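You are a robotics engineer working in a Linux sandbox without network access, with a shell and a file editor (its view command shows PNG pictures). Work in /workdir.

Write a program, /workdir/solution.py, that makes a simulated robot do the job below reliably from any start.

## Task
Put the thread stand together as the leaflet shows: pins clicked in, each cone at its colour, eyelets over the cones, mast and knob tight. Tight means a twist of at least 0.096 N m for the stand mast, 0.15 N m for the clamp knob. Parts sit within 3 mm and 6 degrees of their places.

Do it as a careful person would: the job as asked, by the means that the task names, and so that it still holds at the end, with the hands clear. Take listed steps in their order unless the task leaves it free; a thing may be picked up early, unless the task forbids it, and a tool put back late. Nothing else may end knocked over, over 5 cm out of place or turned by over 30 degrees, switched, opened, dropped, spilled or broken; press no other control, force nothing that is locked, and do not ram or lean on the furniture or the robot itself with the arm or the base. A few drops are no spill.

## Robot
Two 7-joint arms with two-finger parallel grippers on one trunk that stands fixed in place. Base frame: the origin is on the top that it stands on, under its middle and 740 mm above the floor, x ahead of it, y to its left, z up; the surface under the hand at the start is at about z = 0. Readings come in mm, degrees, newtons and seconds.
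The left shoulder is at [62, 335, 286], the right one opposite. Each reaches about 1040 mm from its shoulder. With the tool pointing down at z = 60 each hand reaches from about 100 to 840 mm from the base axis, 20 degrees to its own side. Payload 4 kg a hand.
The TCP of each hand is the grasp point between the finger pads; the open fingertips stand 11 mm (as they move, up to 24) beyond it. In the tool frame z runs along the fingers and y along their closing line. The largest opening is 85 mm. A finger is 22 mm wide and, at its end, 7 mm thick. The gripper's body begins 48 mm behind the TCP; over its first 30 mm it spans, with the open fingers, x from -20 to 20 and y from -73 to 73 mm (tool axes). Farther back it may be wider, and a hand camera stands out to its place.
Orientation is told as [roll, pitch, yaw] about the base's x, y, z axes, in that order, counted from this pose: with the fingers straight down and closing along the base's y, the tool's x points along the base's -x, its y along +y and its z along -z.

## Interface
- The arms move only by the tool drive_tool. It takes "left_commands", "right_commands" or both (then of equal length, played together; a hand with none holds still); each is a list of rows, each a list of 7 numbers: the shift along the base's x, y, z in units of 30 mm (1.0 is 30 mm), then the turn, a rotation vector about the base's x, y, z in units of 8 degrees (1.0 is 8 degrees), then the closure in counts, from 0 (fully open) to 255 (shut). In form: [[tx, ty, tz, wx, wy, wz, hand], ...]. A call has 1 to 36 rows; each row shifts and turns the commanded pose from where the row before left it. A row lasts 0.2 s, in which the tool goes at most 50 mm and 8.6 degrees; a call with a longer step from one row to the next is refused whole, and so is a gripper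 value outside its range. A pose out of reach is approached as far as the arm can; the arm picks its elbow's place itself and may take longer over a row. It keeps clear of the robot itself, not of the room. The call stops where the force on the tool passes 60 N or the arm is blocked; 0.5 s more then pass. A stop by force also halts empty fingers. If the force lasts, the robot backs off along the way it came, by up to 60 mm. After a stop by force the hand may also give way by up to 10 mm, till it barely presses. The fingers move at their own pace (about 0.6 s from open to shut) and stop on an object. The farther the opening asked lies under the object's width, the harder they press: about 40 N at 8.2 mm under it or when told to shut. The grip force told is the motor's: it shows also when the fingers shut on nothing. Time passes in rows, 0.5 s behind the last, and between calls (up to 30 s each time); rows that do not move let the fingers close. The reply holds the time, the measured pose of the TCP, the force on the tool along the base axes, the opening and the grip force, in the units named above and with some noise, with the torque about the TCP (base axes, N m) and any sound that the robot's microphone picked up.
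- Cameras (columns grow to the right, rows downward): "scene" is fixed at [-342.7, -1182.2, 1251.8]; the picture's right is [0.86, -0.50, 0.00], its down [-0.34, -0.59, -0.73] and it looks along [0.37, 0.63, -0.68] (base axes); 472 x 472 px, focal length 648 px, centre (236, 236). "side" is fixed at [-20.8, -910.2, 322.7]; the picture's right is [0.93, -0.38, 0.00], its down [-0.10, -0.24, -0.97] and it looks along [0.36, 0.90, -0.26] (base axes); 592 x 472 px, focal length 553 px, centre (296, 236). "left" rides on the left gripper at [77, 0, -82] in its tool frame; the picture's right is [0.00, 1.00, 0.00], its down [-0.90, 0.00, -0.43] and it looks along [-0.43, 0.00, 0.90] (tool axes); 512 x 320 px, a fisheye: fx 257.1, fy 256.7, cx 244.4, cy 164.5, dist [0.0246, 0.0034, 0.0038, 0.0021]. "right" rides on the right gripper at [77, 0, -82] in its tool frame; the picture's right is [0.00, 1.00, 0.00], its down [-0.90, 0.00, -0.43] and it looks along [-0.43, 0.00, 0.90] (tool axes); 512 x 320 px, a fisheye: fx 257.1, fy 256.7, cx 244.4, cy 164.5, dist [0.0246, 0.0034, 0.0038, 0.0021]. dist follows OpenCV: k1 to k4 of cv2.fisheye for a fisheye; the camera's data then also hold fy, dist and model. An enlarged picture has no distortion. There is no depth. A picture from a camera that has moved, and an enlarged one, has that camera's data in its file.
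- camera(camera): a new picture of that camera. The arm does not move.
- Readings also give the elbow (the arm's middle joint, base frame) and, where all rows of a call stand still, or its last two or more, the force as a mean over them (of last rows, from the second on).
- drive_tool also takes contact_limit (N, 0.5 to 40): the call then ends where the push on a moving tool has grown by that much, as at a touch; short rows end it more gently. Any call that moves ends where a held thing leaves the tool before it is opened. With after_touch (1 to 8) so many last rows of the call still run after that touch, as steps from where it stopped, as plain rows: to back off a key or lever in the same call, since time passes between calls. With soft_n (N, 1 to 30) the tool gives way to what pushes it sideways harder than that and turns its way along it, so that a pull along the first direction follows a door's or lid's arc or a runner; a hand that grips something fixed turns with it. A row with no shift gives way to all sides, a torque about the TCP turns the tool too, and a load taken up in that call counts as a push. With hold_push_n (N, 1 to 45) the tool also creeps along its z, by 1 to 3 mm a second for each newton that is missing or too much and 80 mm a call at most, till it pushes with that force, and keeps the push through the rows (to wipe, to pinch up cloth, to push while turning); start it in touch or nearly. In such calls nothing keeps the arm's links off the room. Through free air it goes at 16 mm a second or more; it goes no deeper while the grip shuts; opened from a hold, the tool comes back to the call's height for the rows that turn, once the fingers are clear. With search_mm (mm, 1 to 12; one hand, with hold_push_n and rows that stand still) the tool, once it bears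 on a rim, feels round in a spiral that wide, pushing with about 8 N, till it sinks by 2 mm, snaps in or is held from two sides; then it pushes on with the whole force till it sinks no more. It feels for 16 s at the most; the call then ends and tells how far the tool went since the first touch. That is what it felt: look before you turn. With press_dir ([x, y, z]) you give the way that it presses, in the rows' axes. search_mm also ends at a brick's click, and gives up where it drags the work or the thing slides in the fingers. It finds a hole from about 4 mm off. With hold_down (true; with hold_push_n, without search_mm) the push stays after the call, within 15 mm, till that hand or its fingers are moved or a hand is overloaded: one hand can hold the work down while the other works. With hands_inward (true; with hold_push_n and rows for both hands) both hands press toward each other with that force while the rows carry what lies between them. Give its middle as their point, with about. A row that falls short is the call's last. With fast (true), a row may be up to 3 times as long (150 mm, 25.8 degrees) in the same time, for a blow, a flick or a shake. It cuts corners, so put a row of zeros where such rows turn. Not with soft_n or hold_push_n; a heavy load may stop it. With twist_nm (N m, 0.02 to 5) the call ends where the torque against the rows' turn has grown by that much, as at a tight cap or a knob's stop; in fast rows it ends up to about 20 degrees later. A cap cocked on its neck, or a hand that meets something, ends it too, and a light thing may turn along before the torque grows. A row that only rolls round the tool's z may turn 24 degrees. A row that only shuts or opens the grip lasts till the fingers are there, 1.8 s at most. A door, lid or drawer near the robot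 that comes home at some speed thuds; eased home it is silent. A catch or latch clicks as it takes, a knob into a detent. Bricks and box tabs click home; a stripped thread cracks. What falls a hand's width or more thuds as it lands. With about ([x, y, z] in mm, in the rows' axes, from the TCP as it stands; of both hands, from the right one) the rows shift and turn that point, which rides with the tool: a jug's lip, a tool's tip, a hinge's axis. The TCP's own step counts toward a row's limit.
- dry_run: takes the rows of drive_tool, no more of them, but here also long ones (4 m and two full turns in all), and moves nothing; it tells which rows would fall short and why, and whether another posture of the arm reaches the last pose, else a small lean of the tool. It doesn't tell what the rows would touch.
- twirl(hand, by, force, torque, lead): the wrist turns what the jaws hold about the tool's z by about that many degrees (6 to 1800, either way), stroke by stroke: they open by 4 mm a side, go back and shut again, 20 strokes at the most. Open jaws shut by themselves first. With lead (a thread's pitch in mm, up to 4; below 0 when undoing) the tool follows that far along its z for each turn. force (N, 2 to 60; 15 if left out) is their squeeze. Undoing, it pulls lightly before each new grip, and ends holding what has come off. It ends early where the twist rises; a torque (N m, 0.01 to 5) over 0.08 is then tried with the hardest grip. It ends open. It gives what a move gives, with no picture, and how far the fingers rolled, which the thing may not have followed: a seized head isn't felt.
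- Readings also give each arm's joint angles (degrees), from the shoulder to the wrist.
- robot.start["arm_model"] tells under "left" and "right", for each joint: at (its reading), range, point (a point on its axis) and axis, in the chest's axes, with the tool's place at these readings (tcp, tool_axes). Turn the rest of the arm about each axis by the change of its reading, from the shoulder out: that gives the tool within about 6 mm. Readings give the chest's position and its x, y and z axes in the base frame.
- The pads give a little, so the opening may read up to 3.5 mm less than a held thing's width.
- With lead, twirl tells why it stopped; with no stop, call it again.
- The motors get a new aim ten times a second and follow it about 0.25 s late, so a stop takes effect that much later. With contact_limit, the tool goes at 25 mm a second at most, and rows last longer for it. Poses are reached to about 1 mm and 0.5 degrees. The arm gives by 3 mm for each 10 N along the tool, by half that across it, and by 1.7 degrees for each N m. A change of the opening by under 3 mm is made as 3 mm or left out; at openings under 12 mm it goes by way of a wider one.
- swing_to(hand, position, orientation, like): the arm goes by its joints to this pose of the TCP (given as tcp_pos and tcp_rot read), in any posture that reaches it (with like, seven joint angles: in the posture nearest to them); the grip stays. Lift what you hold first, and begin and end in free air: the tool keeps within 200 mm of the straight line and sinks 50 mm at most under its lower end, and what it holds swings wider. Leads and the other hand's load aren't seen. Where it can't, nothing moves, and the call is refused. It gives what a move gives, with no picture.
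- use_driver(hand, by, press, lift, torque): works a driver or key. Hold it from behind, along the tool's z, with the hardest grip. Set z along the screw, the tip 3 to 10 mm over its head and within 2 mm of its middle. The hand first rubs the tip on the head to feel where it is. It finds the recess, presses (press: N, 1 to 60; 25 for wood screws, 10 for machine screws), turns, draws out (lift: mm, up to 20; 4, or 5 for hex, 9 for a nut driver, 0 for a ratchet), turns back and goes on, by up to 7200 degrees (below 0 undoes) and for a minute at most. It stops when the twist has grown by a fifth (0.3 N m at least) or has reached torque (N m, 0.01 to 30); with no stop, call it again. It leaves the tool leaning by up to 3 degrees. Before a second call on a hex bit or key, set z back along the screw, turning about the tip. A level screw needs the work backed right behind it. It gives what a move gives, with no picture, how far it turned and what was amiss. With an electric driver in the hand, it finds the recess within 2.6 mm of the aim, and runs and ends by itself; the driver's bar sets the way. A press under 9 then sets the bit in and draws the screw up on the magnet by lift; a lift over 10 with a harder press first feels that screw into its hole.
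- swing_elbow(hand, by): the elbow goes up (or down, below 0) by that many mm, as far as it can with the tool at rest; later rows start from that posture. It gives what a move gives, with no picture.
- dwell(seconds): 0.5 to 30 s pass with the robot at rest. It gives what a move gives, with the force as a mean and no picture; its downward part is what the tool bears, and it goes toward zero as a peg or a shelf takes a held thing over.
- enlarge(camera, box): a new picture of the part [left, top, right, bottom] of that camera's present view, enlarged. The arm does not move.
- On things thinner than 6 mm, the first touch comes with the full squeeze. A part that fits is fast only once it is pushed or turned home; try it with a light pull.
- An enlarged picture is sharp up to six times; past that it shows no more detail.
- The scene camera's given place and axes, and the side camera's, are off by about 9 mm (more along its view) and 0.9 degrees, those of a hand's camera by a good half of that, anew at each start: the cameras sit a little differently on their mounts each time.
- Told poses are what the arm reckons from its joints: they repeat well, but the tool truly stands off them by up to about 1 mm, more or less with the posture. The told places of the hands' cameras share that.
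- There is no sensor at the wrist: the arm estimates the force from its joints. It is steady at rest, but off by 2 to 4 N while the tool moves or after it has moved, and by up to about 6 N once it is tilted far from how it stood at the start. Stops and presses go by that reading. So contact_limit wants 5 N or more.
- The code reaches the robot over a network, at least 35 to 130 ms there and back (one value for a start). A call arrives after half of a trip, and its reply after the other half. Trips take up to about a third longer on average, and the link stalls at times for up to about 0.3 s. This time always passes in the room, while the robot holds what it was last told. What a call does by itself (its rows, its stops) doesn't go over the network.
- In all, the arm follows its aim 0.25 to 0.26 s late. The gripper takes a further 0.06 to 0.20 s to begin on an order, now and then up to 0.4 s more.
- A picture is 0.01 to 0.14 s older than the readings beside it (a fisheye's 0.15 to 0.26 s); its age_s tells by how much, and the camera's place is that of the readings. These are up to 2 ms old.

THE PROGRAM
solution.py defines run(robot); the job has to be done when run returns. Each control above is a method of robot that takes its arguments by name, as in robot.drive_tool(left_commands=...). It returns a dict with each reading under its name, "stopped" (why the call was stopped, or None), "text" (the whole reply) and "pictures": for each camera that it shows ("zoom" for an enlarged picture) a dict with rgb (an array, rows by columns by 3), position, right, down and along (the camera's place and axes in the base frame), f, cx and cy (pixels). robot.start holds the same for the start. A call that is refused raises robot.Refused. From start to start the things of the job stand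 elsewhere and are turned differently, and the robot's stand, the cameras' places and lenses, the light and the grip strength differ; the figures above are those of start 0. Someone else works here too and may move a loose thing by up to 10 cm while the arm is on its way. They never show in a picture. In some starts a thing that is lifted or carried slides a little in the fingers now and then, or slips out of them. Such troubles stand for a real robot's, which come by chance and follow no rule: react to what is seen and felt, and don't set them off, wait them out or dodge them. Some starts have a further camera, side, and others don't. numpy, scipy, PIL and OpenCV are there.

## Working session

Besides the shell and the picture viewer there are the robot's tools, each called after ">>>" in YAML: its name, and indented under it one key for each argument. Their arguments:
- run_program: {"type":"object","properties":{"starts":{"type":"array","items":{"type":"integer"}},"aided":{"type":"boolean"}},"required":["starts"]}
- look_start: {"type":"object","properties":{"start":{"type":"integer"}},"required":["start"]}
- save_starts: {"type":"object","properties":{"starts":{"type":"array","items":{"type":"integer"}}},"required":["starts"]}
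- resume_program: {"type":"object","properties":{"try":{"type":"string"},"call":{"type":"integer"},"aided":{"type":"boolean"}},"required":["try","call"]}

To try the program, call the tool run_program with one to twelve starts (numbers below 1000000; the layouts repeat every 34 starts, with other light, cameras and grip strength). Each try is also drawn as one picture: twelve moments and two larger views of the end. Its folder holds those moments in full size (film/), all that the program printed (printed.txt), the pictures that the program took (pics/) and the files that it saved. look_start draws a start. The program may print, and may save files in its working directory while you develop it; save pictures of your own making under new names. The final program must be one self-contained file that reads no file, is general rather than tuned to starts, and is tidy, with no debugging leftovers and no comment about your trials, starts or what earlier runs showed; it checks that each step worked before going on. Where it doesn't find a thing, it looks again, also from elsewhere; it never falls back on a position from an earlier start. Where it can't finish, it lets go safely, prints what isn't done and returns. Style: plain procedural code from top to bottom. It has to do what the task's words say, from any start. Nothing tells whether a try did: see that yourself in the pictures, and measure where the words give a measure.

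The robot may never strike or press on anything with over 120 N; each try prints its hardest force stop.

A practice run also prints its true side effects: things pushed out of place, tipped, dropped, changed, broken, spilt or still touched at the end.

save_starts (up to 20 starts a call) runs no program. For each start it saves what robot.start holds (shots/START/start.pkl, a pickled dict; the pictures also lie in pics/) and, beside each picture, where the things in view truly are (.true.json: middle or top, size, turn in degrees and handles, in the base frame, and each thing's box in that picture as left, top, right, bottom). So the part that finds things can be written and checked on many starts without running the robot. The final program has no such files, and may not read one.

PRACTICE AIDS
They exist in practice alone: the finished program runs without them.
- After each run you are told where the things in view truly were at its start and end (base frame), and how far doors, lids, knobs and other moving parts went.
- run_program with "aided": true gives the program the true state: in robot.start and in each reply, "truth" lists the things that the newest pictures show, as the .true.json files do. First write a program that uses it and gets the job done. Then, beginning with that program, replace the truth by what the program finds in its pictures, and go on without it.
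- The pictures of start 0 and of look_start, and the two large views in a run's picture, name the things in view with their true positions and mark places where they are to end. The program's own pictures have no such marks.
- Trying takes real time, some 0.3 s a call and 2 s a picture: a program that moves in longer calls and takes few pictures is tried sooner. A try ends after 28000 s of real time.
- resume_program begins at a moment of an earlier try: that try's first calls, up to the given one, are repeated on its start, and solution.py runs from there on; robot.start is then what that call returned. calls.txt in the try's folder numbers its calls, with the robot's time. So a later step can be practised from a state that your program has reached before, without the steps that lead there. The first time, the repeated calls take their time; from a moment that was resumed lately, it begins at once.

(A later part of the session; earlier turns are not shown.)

```bash
cd /workdir && cat src/60_search.py src/65_grip.py
```

```text
def screens_for(job, thing):
    """The turned parts near a thing that may hide some of it, and the wood round the foot of what stands in the rack."""
    place = pose_of(job, thing)[0]
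    screens = [(SHAPES[near["kind"]], pose_of(job, near)) for near in job["things"]
               if near is not thing and near["on"] and "round" in SHAPES[near["kind"]]
               and np.linalg.norm((pose_of(job, near)[0] - place)[:2]) < 250.0]
    return screens + [(RACK_WOOD, upright(*place[:2]))] * (thing["on"] == "rack")


def raise_hands(job):
    """Lift both hands, untwist the wrists and bring each in front of its own column."""
    for hand in HANDS:
        place, axes = tool_pose(job, hand)
        drive(job, hand, [(np.r_[place[:2], max(place[2], 430.0)], axes)])
    for hand in HANDS:
        place, axes = aimed_pose(job, hand)
        roll = (job["now"][hand + "_joint angles"] * job["mirror"][hand])[6]
        drive(job, hand, [(place, turn([0, 0, roll * k / 4]) @ axes) for k in (1, 2, 3)])
        drive(job, hand, arcs(job, hand, [polar(job, hand, aimed_pose(job, hand)), np.array([0.0, 300.0, 780.0, 0, 0, 0])]))


def empty_hands(job):
    """The hands that hold nothing, with their fingers set to open wide on the next move."""
    hands = [hand for hand in HANDS if not held_by(job, hand)]
    job["closure"].update(dict.fromkeys(hands, 0.0))
    return hands


def overview(job, variant):
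    """Pictures of the whole table from high above; each variant is taken from other places."""
    swing, twist = ((0.0, 0.0), (-14.0, 65.0), (-28.0, -65.0))[variant % 3]
    pictures = []
    for hand in empty_hands(job):
        ease_arm(job, hand)
        outward = np.sign(job["shoulder"][hand][1])
        poses = [from_polar(job, hand, outward * (bearing + swing), radius, 735.0, twist, pitch if variant % 3 == 0 else 0.0)
                 for bearing, radius, pitch in ((0, 300, 0), (0, 435, 20), (-28, 462, 20), (-55, 352, 0))]
        if variant % 3:
            poses = [from_polar(job, hand, outward * 25.0, 290.0, 700.0, twist)] + poses
        make_room(job, hand, poses)
        for pose in poses:
            if clearance(job, pose, 85.0, obstacles(job)) > 20.0:
                with contextlib.suppress(Mishap):
                    travel(job, hand, pose)
                    pictures.append(take_picture(job, hand))
    return pictures


def take_stock(job, view, things, least=0.55):
    """Seek the things in a view of the table. Those that are found stand on the table from then on."""
    for thing in things:
        thing["on"] = None
    for thing in things:
        pose, sure = spot(job, view, thing["kind"], obstacles(job))
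        if sure > least:
            thing.update(pose=pose, on="table")


def find_edges(job, view):
    """Note the table's edges as outward normals and distances. Beyond the far ones there may be walls."""
    wood = cv2.morphologyEx((layer(view, "wood", 0) > 0.7).astype(np.uint8), cv2.MORPH_OPEN, np.ones((7, 7), np.uint8))
    _, labels, sizes, _ = cv2.connectedComponentsWithStats(wood)
    top = view["grid"][labels == 1 + sizes[1:, cv2.CC_STAT_AREA].argmax()]
    slant = cv2.minAreaRect(top[:, :2].astype(np.float32))[2]
    job["edges"] = [(normal, (top @ normal).max()) for normal in (turn([0, 0, slant + 90 * k])[:, 0] for k in range(4))]
    job["walls"] = [(normal, level + 10.0) for normal, level in job["edges"] if level > 300.0 and normal[0] > -0.5]


def calibrate(job, hand):
    """Look at the base from many sides, near and far, to learn how this hand's camera sits."""
    base, pictures = job["base"], []
    middle, along = out_of(base["pose"], np.array([0, 14, 20.0])), base["pose"][1][:, 0]
    bearing = heading(middle - job["shoulder"][hand])
    views = [(middle + offset * along, tool_axes(bearing + 180.0 + twist, pitch), distance) for offset, twist, distance, pitch in (
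        (0, 0, 300, 0), (70, -80, 260, 0), (-70, -80, 160, 0), (0, 0, 150, 0), (0, 0, 200, -22), (70, 80, 160, 0), (-70, 80, 260, 0), (0, 0, 280, 15))]
    views = [(aim, (aim - distance * axes[:, 2], axes)) for aim, axes, distance in views]
    views = [(aim, pose) for aim, pose in views if posture(job, hand, pose)[2] > 0.0 and clearance(job, pose, 85.0, obstacles(job)) > 30.0]
    if len(views) < 3:
        raise Mishap(f"the {hand} hand cannot get a good look at the base")
    make_room(job, hand, [pose for _, pose in views])
    for aim, pose in views:
        travel(job, hand, pose)
        pictures.append(take_picture(job, hand, aim + np.outer([-60, 60], along), 70))
    pose = base["pose"]
    for count in (1, 3, len(pictures)):
        pose, miss = fit_mount(job, hand, pictures[:count], pose)
    if miss > 1.5:
        raise Mishap(f"the {hand} camera's pictures of the base do not agree")
    base["pose"] = pose


def mark_colours(view, base):
    """The colours of the base's marks, in the order of its seats."""
    cells = [(out_of(base, box_points([x - 8, -38.5, BASE_TOP], [x + 8, -38.5, BASE_TOP], 4.0)) - view["grid"][0, 0]) / CELL for x in SEATS]
    return max(itertools.permutations(COLOURS), key=lambda colours: sum(
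        sample(layer(view, colour, BASE_TOP), mark[None, :, 1::-1]).mean() for colour, mark in zip(colours, cells)))


def survey(job, variant):
    """Calibrate both cameras and find everything on the table."""
    pictures = overview(job, variant)
    fixtures = [thing for thing in job["things"] if thing["kind"] in ("base", "leaflet", "rack")]
    view = table_view(job, pictures, *TABLE_REACH)
    find_edges(job, view)
    take_stock(job, view, fixtures, 0.1)
    if job["base"]["on"] is None:
        raise Mishap("the base is not to be seen")
    for hand in HANDS[::-1]:
        calibrate(job, hand)
    view = table_view(job, pictures, *TABLE_REACH)
    find_edges(job, view)
    take_stock(job, view, [thing for thing in job["things"] if thing["kind"] not in ("pin", "mast")])
    if any(thing["on"] is None for thing in fixtures):
        raise Mishap("the base, the rack or the leaflet is not to be seen")
    job["colours"] = mark_colours(view, job["base"]["pose"])
    racked = [thing for thing in job["things"] if thing["kind"] in ("pin", "mast")]
    for thing, x in zip(racked, (*RACK_PINS, RACK_MAST)):
        home = joined(fixtures[2]["pose"], upright(x, 0, 6))
        thing.update(pose=home, home=home, on="rack")


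def look_round(job, point, reach):
    """A view of the table within some reach of a point, from up to three sides, with all that is known left out of it."""
    point, points, tours = point * [1.0, 1.0, 0.0], obstacles(job), []
    for hand in empty_hands(job):
        bearing, tour = heading(point - job["shoulder"][hand]), []
        for twist in (-95.0, 0.0, 95.0):
            turns = [turn([0, 0, bearing]) @ turn([0, -lean, 0]) @ tool_axes(180.0 + twist) for lean in (0.0, -15.0, 15.0, -30.0, 30.0)]
            options = [[(point + axes @ [aside, 0.0, -distance], axes)] for axes in turns for distance, aside in ((230, 50), (320, 60), (270, 0))]
            tour.append(easiest(job, hand, options, 85.0, points, limit=100.0))
        tours.append((sum(cost for _, cost in tour), hand, [poses[0] for poses, _ in tour if poses]))
    pictures = []
    for _, hand, poses in sorted(tours, key=lambda tour: tour[0]):
        for pose in poses if len(pictures) < 2 else []:
            with contextlib.suppress(Mishap):
                ease_arm(job, hand)
                make_room(job, hand, poses)
                travel(job, hand, pose)
                pictures.append(take_picture(job, hand, point + 15.0 * UP, reach))
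    return table_view(job, pictures, point - reach, point + reach, obstacles(job, [job["base"]])) if pictures else None


def seen_in_place(job, thing, pictures, seat):
    """Whether a missing thing is in its hole of the rack or at its seat after all. If so, it counts as being there."""
    guesses = [(thing["home"], "rack")] if "home" in thing else []
    guesses += [] if seat is None else [(joined(job["base"]["pose"], upright(*seat)), "stand")]
    for pose, on in guesses:
        found, share = fit_freely(job, pictures, SHAPES[thing["kind"]], pose, 4.0, screens_for(job, {"pose": pose, "on": "rack" if on == "rack" else None}))
        if share > 0.55 and np.linalg.norm(found[0] - pose[0]) < 8.0:
            thing.update(pose=pose if on == "rack" else upright(*seat), on=on)
            return True
    return False


def seek_near(job, thing, point, seat=None):
    """Seek a thing round a point, and again more closely where it seems to lie. Gives its pose there and how sure that is.

    A place at which it was found before, but could not be taken, counts for less."""
    kind, shape, found = thing["kind"], SHAPES[thing["kind"]], (None, 0.0)
    for reach in np.array([150.0, 50.0]) + np.ptp(shape["solid"], axis=0).max() / 2.0:
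        view = look_round(job, point, reach)
        if view is None or seen_in_place(job, thing, view["pictures"], seat):
            break
        rivals = [spot(job, view, kind, obstacles(job), kind != "base")]
        if found[0]:
            pose, share = fit_freely(job, view["pictures"], shape, found[0], 5.0)
            rivals.append((pose, min(found[1], share)))
        found = max(rivals, key=lambda entry: entry[1])
        if found[1] < 0.15:
            break
        point = middle_of(shape, found[0])
        if found[1] > 0.85 and found[0][1][2, 2] > 0.999:
            break
    return found[0], found[1] * 0.75 ** sum(np.linalg.norm(point - place) < 15.0 for place in thing.get("finds", []))


def find_again(job, thing, seat=None):
    """Seek a thing that is not where it was: round its last place first, then all over the table from new places."""
    shape, fallen = SHAPES[thing["kind"]], thing["pose"] is not None and thing["kind"] != "base"
    finds = [(None, 0.0) if thing["pose"] is None else seek_near(job, thing, middle_of(shape, thing["pose"]), seat)]
    for _ in range(2):
        if thing["on"] or max(sure for _, sure in finds) > 0.45:
            break
        job["overviews"] += 1
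        view = table_view(job, overview(job, job["overviews"]), *TABLE_REACH, obstacles(job, [job["base"]]))
        taken = np.vstack([obstacles(job)] + [out_of(pose, shape["solid"]) for pose, sure in finds if sure > 0.15])
        for _ in range(2):
            pose, sure = spot(job, view, thing["kind"], taken, fallen)
            if sure < 0.2 or thing["on"] or finds[-1][1] > 0.45:
                break
            finds.append(seek_near(job, thing, middle_of(shape, pose)))
            taken = np.vstack([taken, out_of(pose, shape["solid"])])
    if thing["on"]:
        return
    pose, sure = max(finds, key=lambda entry: entry[1])
    if sure < 0.15:
        raise Mishap(f"the {thing['kind']} is not to be found")
    thing.update(pose=pose, on="table", finds=thing.get("finds", []) + [middle_of(shape, pose)])


def look_at(job, hand, thing, width, least):
    """Fit a resting thing in an enlarged picture. It counts as lost if too little of it is there."""
    shape, screens = SHAPES[thing["kind"]], screens_for(job, thing)
    picture = take_picture(job, hand, out_of(thing["pose"], shape["solid"]), width + 4.0)
    pose, share = fit_on_table(job, [picture], shape, thing["pose"], width, screens)
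    if share < least:
        thing["on"] = None
        raise Mishap(f"the {thing['kind']} is not where it was")
    if thing is job["base"] and share > 0.7:
        pose, _ = refine_pose(job, [picture], shape, pose, np.eye(6)[[0, 1, 2, 5]], screens, 1.5)
    thing["pose"] = pose


def find_ring(job, hand, centre, radius, width):
    """The middle of a level ring-shaped edge near a point, or None."""
    picture = take_picture(job, hand, centre, radius + width + 8.0)
    pose, share = fit_on_table(job, [picture], {"edges": circle([0, 0, 0], radius, 40), "round": True}, upright(*centre), width)
    return pose[0] if share > 0.6 else None


def confirm(job, hand, thing):
    """Check that a thing is at its seat. Gives its pose as seen, in the stand's frame."""
    shape, pose = SHAPES[thing["kind"]], pose_of(job, thing)
    picture = take_picture(job, hand, out_of(pose, shape["solid"]), 12.0)
    droops = (0.0, 8.5) if thing["kind"] == "bar" else (0.0,)
    seen, share = max((fit_freely(job, [picture], shape, joined(pose, (0.14 * droop * UP, turn([droop, 0, 0]))), 3.0, screens_for(job, thing))
                       for droop in droops), key=lambda entry: entry[1])
    if share < 0.5:
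        thing.update(pose=pose, on=None)
        raise Mishap(f"the {thing['kind']} is not to be seen at its seat")
    return relative(job["base"]["pose"], seen)


TABLE_REACH = ((-200.0, -720.0), (940.0, 720.0))
RACK_WOOD = {"profile": [(20, 0), (20, 32)]}


def fit_held(job, picture, kind, grip):
    """How a thing sits in the hand, also after sliding or tipping in the fingers, and the share of its edges met.

    Of two fits that meet as many edges, the one nearer to how it sat before is believed."""
    tool, shape = picture["tool"], SHAPES[kind]
    was, pinch = joined(tool, grip), out_of(tool, np.array([0.0, 0.0, 12.0]))
    across, aside, down = np.pad([np.cross(UP, tool[1][:, 1]), tool[1][:, 1], -UP], [(0, 0), (0, 3)])
    tips = [] if kind == "knob" else [about(axis, pinch, was) for axis in (tool[1][:, 1], np.cross(was[1][:, 2], tool[1][:, 1]))]
    swing, count = (2.4, 7) if kind != "bar" and was[1][2, 2] > 0.9 else (30.0, 31)
    sought = np.array([aside, down, across, *tips[:1]])
    grids = [np.linspace(-2.0, 2.0, 9), np.linspace(-2.0, 2.0, 7), [-2.0, 0.0, 2.0], np.linspace(-swing, swing, count)]
    best = (was, 0.0, -1.0)
    for slide in (None, *np.arange(0.0, 37.0, 4.0), -4.0, -8.0):
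        pose = was if slide is None else search_pose(job, [picture], shape, nudged(was, slide * down), sought, grids[:len(sought)])
        for freedoms in ([aside, down, *tips], [across, aside, down, *tips], [across, aside, down, *tips]):
            pose, share = refine_pose(job, [picture], shape, pose, np.array(freedoms), reach=1.5)
            strayed = (out_of(pose, into(was, pinch)) - pinch) @ across[:3]
            tipped = np.degrees(np.linalg.norm(pose[1][:, 2] - was[1][:, 2])) / swing
            belief = share + 0.04 * (across is freedoms[0]) - 0.008 * strayed ** 2 - 0.15 * tipped ** 2 - 0.04 * bool(slide)
            best = max(best, (pose, share, belief), key=lambda entry: entry[2])
        if best[1] > 0.87:
            break
    return relative(tool, best[0]), best[1]


def fit_held_pad(job, picture, grip):
    """The same for a felt pad, which the fingers squash and which tips easily between them."""
    tool, shape = picture["tool"], SHAPES["pad"]
    middle, closing = out_of(joined(tool, grip), 4.5 * UP), tool[1][:, 1]
    normal = unit(np.cross(np.cross(closing, (tool[1] @ grip[1])[:, 2]), closing))
    axes = np.stack([np.cross(closing, normal), closing * (picture["opening"] + 0.3) / 58.0, normal], axis=1)
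    grids = [np.linspace(-2.0, 2.0, 7), np.linspace(-4.0, 4.0, 11), np.linspace(-6.0, 6.0, 13), np.linspace(-6.0, 6.0, 5)]
    best = (None, 0.0, -1.0)
    for tipped in (None, 0.0, 14.0, -14.0, 28.0, -28.0, 42.0, -42.0):
        tipping = turn((tipped or 0.0) * closing)
        pose = (middle - 4.5 * tipping @ normal, tipping @ axes)
        freedoms = np.array([*np.pad([closing, np.cross(UP, closing), UP], [(0, 0), (0, 3)]), about(closing, middle, pose)])
        if tipped is not None:
            pose = search_pose(job, [picture], shape, pose, freedoms, grids)
        freedoms = np.pad(freedoms, [(0, 1), (0, 1)]) + np.diag([0, 0, 0, 0, 1.0], 2)[:5]
        for reach in (1.5, 1.0):
            pose, share = refine_pose(job, [picture], shape, pose, freedoms, reach=reach)
        best = max(best, (pose, share, share - 0.001 * abs(tipped or 0.0)), key=lambda entry: entry[2])
        if best[1] > 0.9:
            break
    return relative(tool, (best[0][0], unit(best[0][1].T).T)), best[1]


def measure_grip(job, hand):
    """Look how the held thing sits in the hand now. Gives the share of its edges that were met."""
    thing = held_by(job, hand)
    solid = out_of(pose_of(job, thing), SHAPES[thing["kind"]]["solid"])
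    picture = take_picture(job, hand, np.vstack([solid, solid - 20.0 * UP]), 8.0)
    grip, share = fit_held_pad(job, picture, thing["pose"]) if thing["kind"] == "pad" else fit_held(job, picture, thing["kind"], thing["pose"])
    if share > 0.55:
        thing["pose"] = grip
    return share
```

```bash
cd /workdir && cat src/68_plan.py src/70_handle.py
```

```text
def grip_of(thing):
    return GRIPS[thing["kind"].split()[-1]]


def held_as(thing, tool):
    """A resting thing's pose in the tool's frame. A pin's ends are alike: the one nearer the hand counts as its top."""
    grip = relative(tool, thing["pose"])
    return joined(grip, (100.0 * UP, turn([180, 0, 0]))) if thing["kind"] == "pin" and grip[1][2, 2] > 0.0 else grip


def level_pitch(grip):
    """The pitch of the tool at which what it holds stands upright."""
    return heading([-grip[1][2, 2], grip[1][0, 2]])


def holding_pose(target, grip):
    """The tool's pose that brings a thing, held at the grip's pose in the tool's frame, to the target."""
    axes = target[1] @ grip[1].T
    return target[0] - axes @ grip[0], axes


def grasp_pose(point, depth, width, yaw, pitch):
    """The tool's pose that pinches a point with the fingertips some depth under it. Leaning, it uses their low corner."""
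    axes, lean = tool_axes(yaw, pitch), math.radians(abs(pitch))
    inward = min(11.0, depth / max(2.0 * math.sin(lean), 1e-6))
    contact = [-np.sign(pitch) * (11.0 - inward), 0.0, fingertip(width) - (depth - inward * math.sin(lean)) / math.cos(lean)]
    return point - axes @ contact, axes


def pick_options(job, thing, pitch):
    """Ways to take a thing, in groups that hold it alike, each with the floor under the fingers.

    A way is the tool's pose in the grip, lifted, and on the approach."""
    grip, shape, pose = grip_of(thing), SHAPES[thing["kind"]], pose_of(job, thing)
    standing, bearing = pose[1][2, 2] > 0.8, heading(pose[1][:, 2 if "round" in shape else 1])
    yaw_groups = [np.arange(0.0, 360.0, 15.0)] if "round" in shape and abs(pose[1][2, 2]) > 0.99 else [[bearing], [bearing + 180.0]]
    groups = []
    for contact, yaws in itertools.product([grip["contact"]] if standing else grip["lying"], yaw_groups):
        point = out_of(pose, np.array([0.0, grip["aside"], contact]))
        floor = floor_under(job, point)
        depth = min(grip["depth"], point[2] - floor - 1.5) if standing else min(14.0, point[2] - floor - 0.5)
        grasps = [grasp_pose(point, depth, grip["width"], yaw, pitch) for yaw in yaws]
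        if depth > 2.0 and gap_to_blocks(hand_blocks(grip["open"]), into(grasps[0], out_of(pose, shape["solid"]))) > 2.0:
            groups.append((floor, [[grasp, shifted(grasp, LIFT * UP), *(shifted(grasp, 32.0 * UP - back * grasp[1][:, 2]) for back in (0, 35, 70))]
                                   for grasp in grasps]))
    return groups


def shortfall(thing, grip, seat):
    """How far above its seat a thing must be let go, so that the pin through it does not meet the hand."""
    pin = SHAPES["pin"]["solid"] + [0, 0, 5.0 - seat[2]] if grip_of(thing)["entry"] == PIN_TOP else np.zeros((0, 3))
    return next(short for short in np.arange(0.0, 200.0) if gap_to_blocks(hand_blocks(85.0), out_of(grip, pin - short * UP)) > 3.0)


def seat_options(job, thing, grip, seat):
    """Ways to seat a held thing: for each the tool's pose as it lets go, as the thing enters, and above the whole stand."""
    target, entry = joined(job["base"]["pose"], upright(*seat)), grip_of(thing)["entry"]
    above = max(entry, *(part["pose"][0][2] + SHAPES[part["kind"]]["blocks"][:, 5].max() for part in seated(job) + [job["base"]]))
    rises = (shortfall(thing, grip, seat), entry - seat[2] + HOVER, above - seat[2] + 35.0)
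    yaws = np.arange(0.0, 360.0, 15.0) if "round" in SHAPES[thing["kind"]] else [0.0]
    poses = [holding_pose((target[0], turn([0, 0, yaw]) @ target[1]), grip) for yaw in yaws]
    return [[shifted(pose, rise * UP) for rise in rises] for pose in poses]


def table_options(job, hand, thing, grip, pitch):
    """Ways to put a held thing down on a free spot of the table: for each the tool's pose there and above."""
    taken, options = cKDTree(obstacles(job, [thing])[:, :2]), []
    spots = np.array([from_polar(job, hand, bearing, radius, WRIST)[0] for bearing in range(-60, 61, 10) for radius in range(280, 561, 40)])
    room = np.min([taken.query(spots[:, :2])[0].clip(max=140.0), *(level - spots @ normal - 40.0 for normal, level in job["walls"])], axis=0)
    for spot_at in spots[np.argsort(0.05 * np.linalg.norm(spots - pose_of(job, thing)[0], axis=1) - room)[:12:3]]:
        for yaw in np.arange(0.0, 360.0, 30.0):
            axes = tool_axes(yaw, pitch)
            solid = out_of(grip, SHAPES[thing["kind"]]["solid"]) @ axes.T
            place = spot_at - np.r_[solid[:, :2].mean(axis=0), solid[:, 2].min()]
            if taken.query((solid + place)[::3, :2])[0].min() > 25.0:
                options.append([(place, axes), (place + LIFT * UP, axes)])
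    return options


def lean_cost(pitch):
    return 5.0 * (abs(pitch) > 3.0) + 0.4 * abs(pitch) + (pitch / 12.0) ** 2 + 0.15 * max(0.0, -pitch)


def plan_place(job, hand, thing, grip, seat, limit=np.inf):
    """The best way (or None) to bring a held thing to its seat or, with no seat, to the table, and the strain of that.

    On the table it is to stand as nearly upright as the hand can turn it, but a rod that was lying is laid down again."""
    pitch = level = level_pitch(grip)
    rod, opening = thing["kind"] in RODS, grip_of(thing)["open"] - 4.0
    if seat is None:
        pitch = level - 90.0 * np.sign(level) if rod and abs(level) > 20.0 else np.clip(level, -45.0, 65.0)
        cost = lean_cost(pitch) + 3.0 * abs(level - pitch) * (not rod)
    else:
        cost = lean_cost(level) + (0.0 if abs(level) < grip_of(thing)["lean"] + 4.0 else 60.0 if rod and abs(level) < 72.0 else np.inf)
    if cost >= limit:
        return None, np.inf
    if seat is None:
        poses, more = easiest(job, hand, table_options(job, hand, thing, grip, pitch), opening, obstacles(job, [thing]), 0.0, limit - cost)
    else:
        points = obstacles(job, [thing, job["base"]] + seated(job, seat))
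        poses, more = easiest(job, hand, seat_options(job, thing, grip, seat), opening, points, BASE_TOP, limit - cost)
    return poses, cost + more


def plan(job, thing, seat):
    """The least strain with which a thing is taken and placed, and the hand and the two ways for that."""
    best = (np.inf, None, None, None)
    if seat is not None and thing["kind"] not in RODS and thing["pose"][1][2, 2] < 0.97:
        return best
    points = {0.0: obstacles(job, [thing]), BASE_TOP: obstacles(job, [thing, job["base"]])}
    for pitch in sorted(np.arange(-70.0, 71.0, 5.0), key=lean_cost):
        cost = lean_cost(pitch)
        for (floor, group), hand in itertools.product(pick_options(job, thing, pitch) if cost < best[0] else [], HANDS):
            picking, more = easiest(job, hand, group, grip_of(thing)["open"], points[floor], floor, best[0] - cost)
            placing, last = plan_place(job, hand, thing, held_as(thing, picking[0]), seat, best[0] - cost - more) if picking else (None, 0.0)
            if placing:
                best = (cost + more + last, hand, picking, placing)
    return best


PIN_TOP, HOVER, LIFT = 105.0, 3.5, 95.0
RODS = ("pin", "mast")
GRIPS = {kind: dict(zip(("contact", "depth", "aside", "lying", "width", "open", "lean", "entry", "ring", "dip"), values)) for kind, values in {
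    "pin": (82.0, 18.5, 0.0, (30.0, 44.0, 56.0, 70.0), 8.0, 28.0, 15.0, BASE_TOP, 4.5, 8.0),
    "pad": (6.5, 5.0, 0.0, (4.5,), 43.0, 74.0, 40.0, PIN_TOP, 3.0, 6.5),
    "insert": (12.0, 6.0, 0.0, (10.0,), 34.0, 54.0, 40.0, PIN_TOP, 3.0, 8.0),
    "cone": (58.0, 6.0, 0.0, (42.0, 56.0), 46.8, 68.0, 40.0, PIN_TOP, None, 8.0),
    "mast": (180.0, 22.4, 0.0, (120.0, 150.0), 16.0, 36.0, 0.0, 34.0, 3.0, 7.0),
    "bar": (6.0, 4.5, -24.3, (5.0,), 14.0, 36.0, 30.0, 242.0, 2.1, 8.0),
    "knob": (10.0, 6.5, 0.0, (8.0,), 25.6, 48.0, 0.0, 242.0, 2.1, 5.0)}.items()}


def close_on(job, hand, thing):
    """Shut the fingers. Tells whether they have met a thing of the right width; if not, they open again."""
    grip = grip_of(thing)
    reply = set_opening(job, hand, 0.0)
    if abs(reply[hand + "_opening"] - grip["width"]) < 3.0 + 0.12 * grip["width"] and reply[hand + "_gripper_force"] > SLACK_GRIP:
        return True
    set_opening(job, hand, grip["open"])
    return False


def ease_grip(job, hand):
    """A firm grip squashes a pad's hole. Ease it, while the pad still lies, till it is only just held."""
    for count in range(4):
        if count:
            set_opening(job, hand, 0.0)
        reply = set_opening(job, hand, PAD_OPENING)
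        if abs(reply[hand + "_opening"] - PAD_OPENING - 0.5) < 1.0 and reply[hand + "_gripper_force"] > 1.0:
            return


def pick(job, hand, thing, poses):
    """Take a thing, with a look at it from afar and one from close by, and lift it clear."""
    was, least = thing["pose"], 0.45 if thing["pose"][1][2, 2] > 0.999 else 0.3
    job["closure"][hand] = closure_for(grip_of(thing)["open"])
    travel(job, hand, poses[-1])
    for width, rises in ((4.0 if thing["on"] == "rack" else 9.0, (32.0, 12.0)), (2.5, (12.0, 0.0))):
        look_at(job, hand, thing, width, least)
        grasp = joined(thing["pose"], relative(was, poses[0]))
        touched = lead(job, hand, [shifted(grasp, rise * UP) for rise in rises], step=5.0, still=REST, contact_limit=8.0)
        if touched and tool_pose(job, hand)[0][2] > grasp[0][2] + 2.0:
            break
        settle(job, hand, shifted(grasp, rises[-1] * UP + touched * UP))
    place, axes = held_as(thing, tool_pose(job, hand))
    if tool_pose(job, hand)[0][2] > grasp[0][2] + 2.5 or not close_on(job, hand, thing):
        thing["on"] = None
        job["shunned"][hand].append(grasp)
        nudge(job, hand, 60.0 * UP, step=15.0)
        raise Mishap(f"the fingers did not get round the {thing['kind']}")
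    if thing["kind"] == "pad":
        ease_grip(job, hand)
    thing.update(on=hand, pose=(place * [1, 0, 1], axes), finds=[])
    nudge(job, hand, 32.0 * UP, step=6.0)
    lead(job, hand, [shifted(grasp, LIFT * UP)], step=20.0, still=2)
    measure_grip(job, hand)


def put_down(job, hand):
    """Set the held thing down on a free spot of the table, where it has to be sought afresh."""
    thing = held_by(job, hand)
    for _ in range(2):
        poses, _ = plan_place(job, hand, thing, thing["pose"], None)
        if poses is None:
            raise Mishap(f"there is no place to put the {thing['kind']} down")
        make_room(job, hand, poses)
        travel(job, hand, poses[-1])
        measure_grip(job, hand)
    lead(job, hand, [shifted(poses[0], -2.0 * UP)], step=4.0, still=1, contact_limit=6.0)
    thing.update(pose=pose_of(job, thing), on=None)
    set_opening(job, hand, grip_of(thing)["open"])
    lead(job, hand, [poses[-1]], step=10.0)


def step_aside(job, hand, thing, over, centre):
    """A shift from the pose over a point, away from the camera's side, after which nothing in the hand hides that point."""
    shape, toward = SHAPES[thing["kind"]], unit(over[1][:, 0] * [1, 1, 0])
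    extent, points = (shape["solid"] @ joined(over, thing["pose"])[1].T @ toward).max(), centre + ring(8.0, 0.0)
    for distance in np.arange(11.0, 60.0, 5.0):
        tool = shifted(over, 6.0 * UP - (extent + distance) * toward)
        eye, held = hand_camera(job, hand, tool)["place"], joined(tool, thing["pose"])
        hidden = hidden_by_fingers({"tool": tool, "opening": job["now"][hand + "_opening"]}, points, eye).any()
        if not hidden and not ("round" in shape and hidden_by_part(shape["profile"], into(held, points), into(held, eye), 1.0).any()):
            break
    return tool[0] - over[0]


def bring_over(job, hand, thing, seat):
    """Carry the held thing to its seat, and measure the seat and the grip. Gives the thing's pose as it meets the entry."""
    grip = grip_of(thing)
    poses, _ = plan_place(job, hand, thing, thing["pose"], seat)
    planned = relative(job["base"]["pose"], joined(poses[-1], thing["pose"]))
    make_room(job, hand, poses)
    travel(job, hand, poses[-1])
    look_at(job, hand, job["base"], 9.0, 0.4)
    measure_grip(job, hand)
    entry = joined(job["base"]["pose"], (np.r_[seat[:2], grip["entry"]], planned[1]))
    high = holding_pose(joined(job["base"]["pose"], planned), thing["pose"])
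    if not grip["ring"]:
        lead(job, hand, [high], step=15.0)
        return entry
    over = holding_pose(shifted(entry, HOVER * UP), thing["pose"])
    beside = step_aside(job, hand, thing, over, entry[0])
    lead(job, hand, [shifted(high, beside), shifted(over, beside)], step=20.0, still=REST)
    found = find_ring(job, hand, entry[0], grip["ring"], 4.0)
    entry = entry if found is None else (found, entry[1])
    lead(job, hand, [holding_pose(shifted(entry, (HOVER + 6.0) * UP), thing["pose"])], step=15.0)
    return entry


def thread_on(job, hand, thing, entry):
    """Lower the held thing till it has entered. Where it meets a rim, try gently a little to the side."""
    for aside in np.vstack([np.zeros(3), ring(1.5, 0, 3), -ring(1.5, 0, 3), ring(3.0, 0, 8)]):
        start = holding_pose(shifted(entry, aside + HOVER * UP), thing["pose"])
        lead(job, hand, [start], step=10.0, still=2)
        settle(job, hand, start, thing["pose"][0])
        nudge(job, hand, -(HOVER + grip_of(thing)["dip"]) * UP, step=1.0, still=2, contact_limit=5.0)
        sunk = entry[0][2] - pose_of(job, thing)[0][2]
        if sunk > 3.0:
            return
        nudge(job, hand, (sunk + HOVER) * UP)
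    raise Mishap(f"the {thing['kind']} does not go on")


def thread_pad(job, hand, pad, entry):
    """Put a pad over its pin's tip in one quick move and look whether it went on, or came loose there.

    A miss shifts it in the fingers. The next try then aims a little to the side, if need be with a new grip."""
    was, misses = pad["pose"], pad.get("misses", 0)
    aside = np.r_[PAD_AIMS[misses % len(PAD_AIMS)] + [0.0, 0.35 * was[0][1]], 0.0]
    start = holding_pose(shifted(entry, holding_pose(entry, was)[1] @ aside * [1, 1, 0] + 1.5 * UP), was)
    lead(job, hand, [shifted(start, 0.5 * UP)], step=5.0, still=2)
    settle(job, hand, start, was[0], 0.2)
    reply = drive(job, hand, [shifted(aimed_pose(job, hand), -(1.5 + grip_of(pad)["dip"]) * UP)], still=2)
    share = measure_grip(job, hand)
    place, axes = pose_of(job, pad)
    if (entry[0][2] - place[2] > 2.5 and axes[2, 2] > 0.94) if share > 0.55 else reply[hand + "_gripper_force"] < SLACK_GRIP:
        pad["pose"] = was
        return
    pad["misses"] = misses + 1
    lead(job, hand, [shifted(start, 10.0 * UP)], step=2.0, still=REST)
    if misses % 2 or measure_grip(job, hand) < 0.9 or pose_of(job, pad)[1][2, 2] < 0.995:
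        job["shunned"][hand].append(start)
        put_down(job, hand)
    raise Mishap("the pad missed its pin")


def let_go(job, hand, thing, seat):
    """Open the fingers round a seated thing and draw them up clear of it."""
    thing.update(on="stand", pose=upright(*seat))
    nudge(job, hand, max(0.0, tool_pose(job, hand)[0][2] - aimed_pose(job, hand)[0][2]) * UP, contact_limit=40.0)
    set_opening(job, hand, grip_of(thing)["open"] - 4.0)
    top = max(grip_of(thing)["entry"], seat[2] + SHAPES[thing["kind"]]["blocks"][:, 5].max())
    nudge(job, hand, (top + 60.0 - aimed_pose(job, hand)[0][2]) * UP, step=15.0, still=REST)


def reach_in(job, hands, options, opening, without):
    """Bring the handiest of some empty hands to a pose at the stand, after a look at the base.

    Each option lists that pose and the approach to it. Gives the hand and the option's poses as corrected."""
    choices = [(*easiest(job, hand, options, opening, obstacles(job, without, None if len(hands) > 1 else other(hand)), BASE_TOP), hand) for hand in hands]
    poses, _, hand = min(choices, key=lambda entry: entry[1])
    if poses is None:
        raise Mishap("no hand gets to its place at the stand")
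    if len(hands) > 1:
        ease_arm(job, hand)
        make_room(job, hand, poses)
    job["closure"][hand], was = closure_for(opening), job["base"]["pose"]
    travel(job, hand, poses[-1])
    look_at(job, hand, job["base"], 6.0, 0.3)
    poses = [joined(job["base"]["pose"], relative(was, pose)) for pose in poses]
    if lead(job, hand, poses[::-1], step=5.0, still=2, contact_limit=8.0):
        job["shunned"][hand].append(poses[0])
        raise Mishap(f"the {hand} hand met something at the stand")
    settle(job, hand, poses[0])
    return hand, poses


PAD_OPENING = 53.0
PAD_AIMS = np.array([(0.0, 0.0), (0.0, 0.9), (0.0, -0.9), (0.0, 0.0), (0.0, 1.6), (0.9, 0.0), (-0.9, 0.0)]) + [-0.25, 0.35]
```

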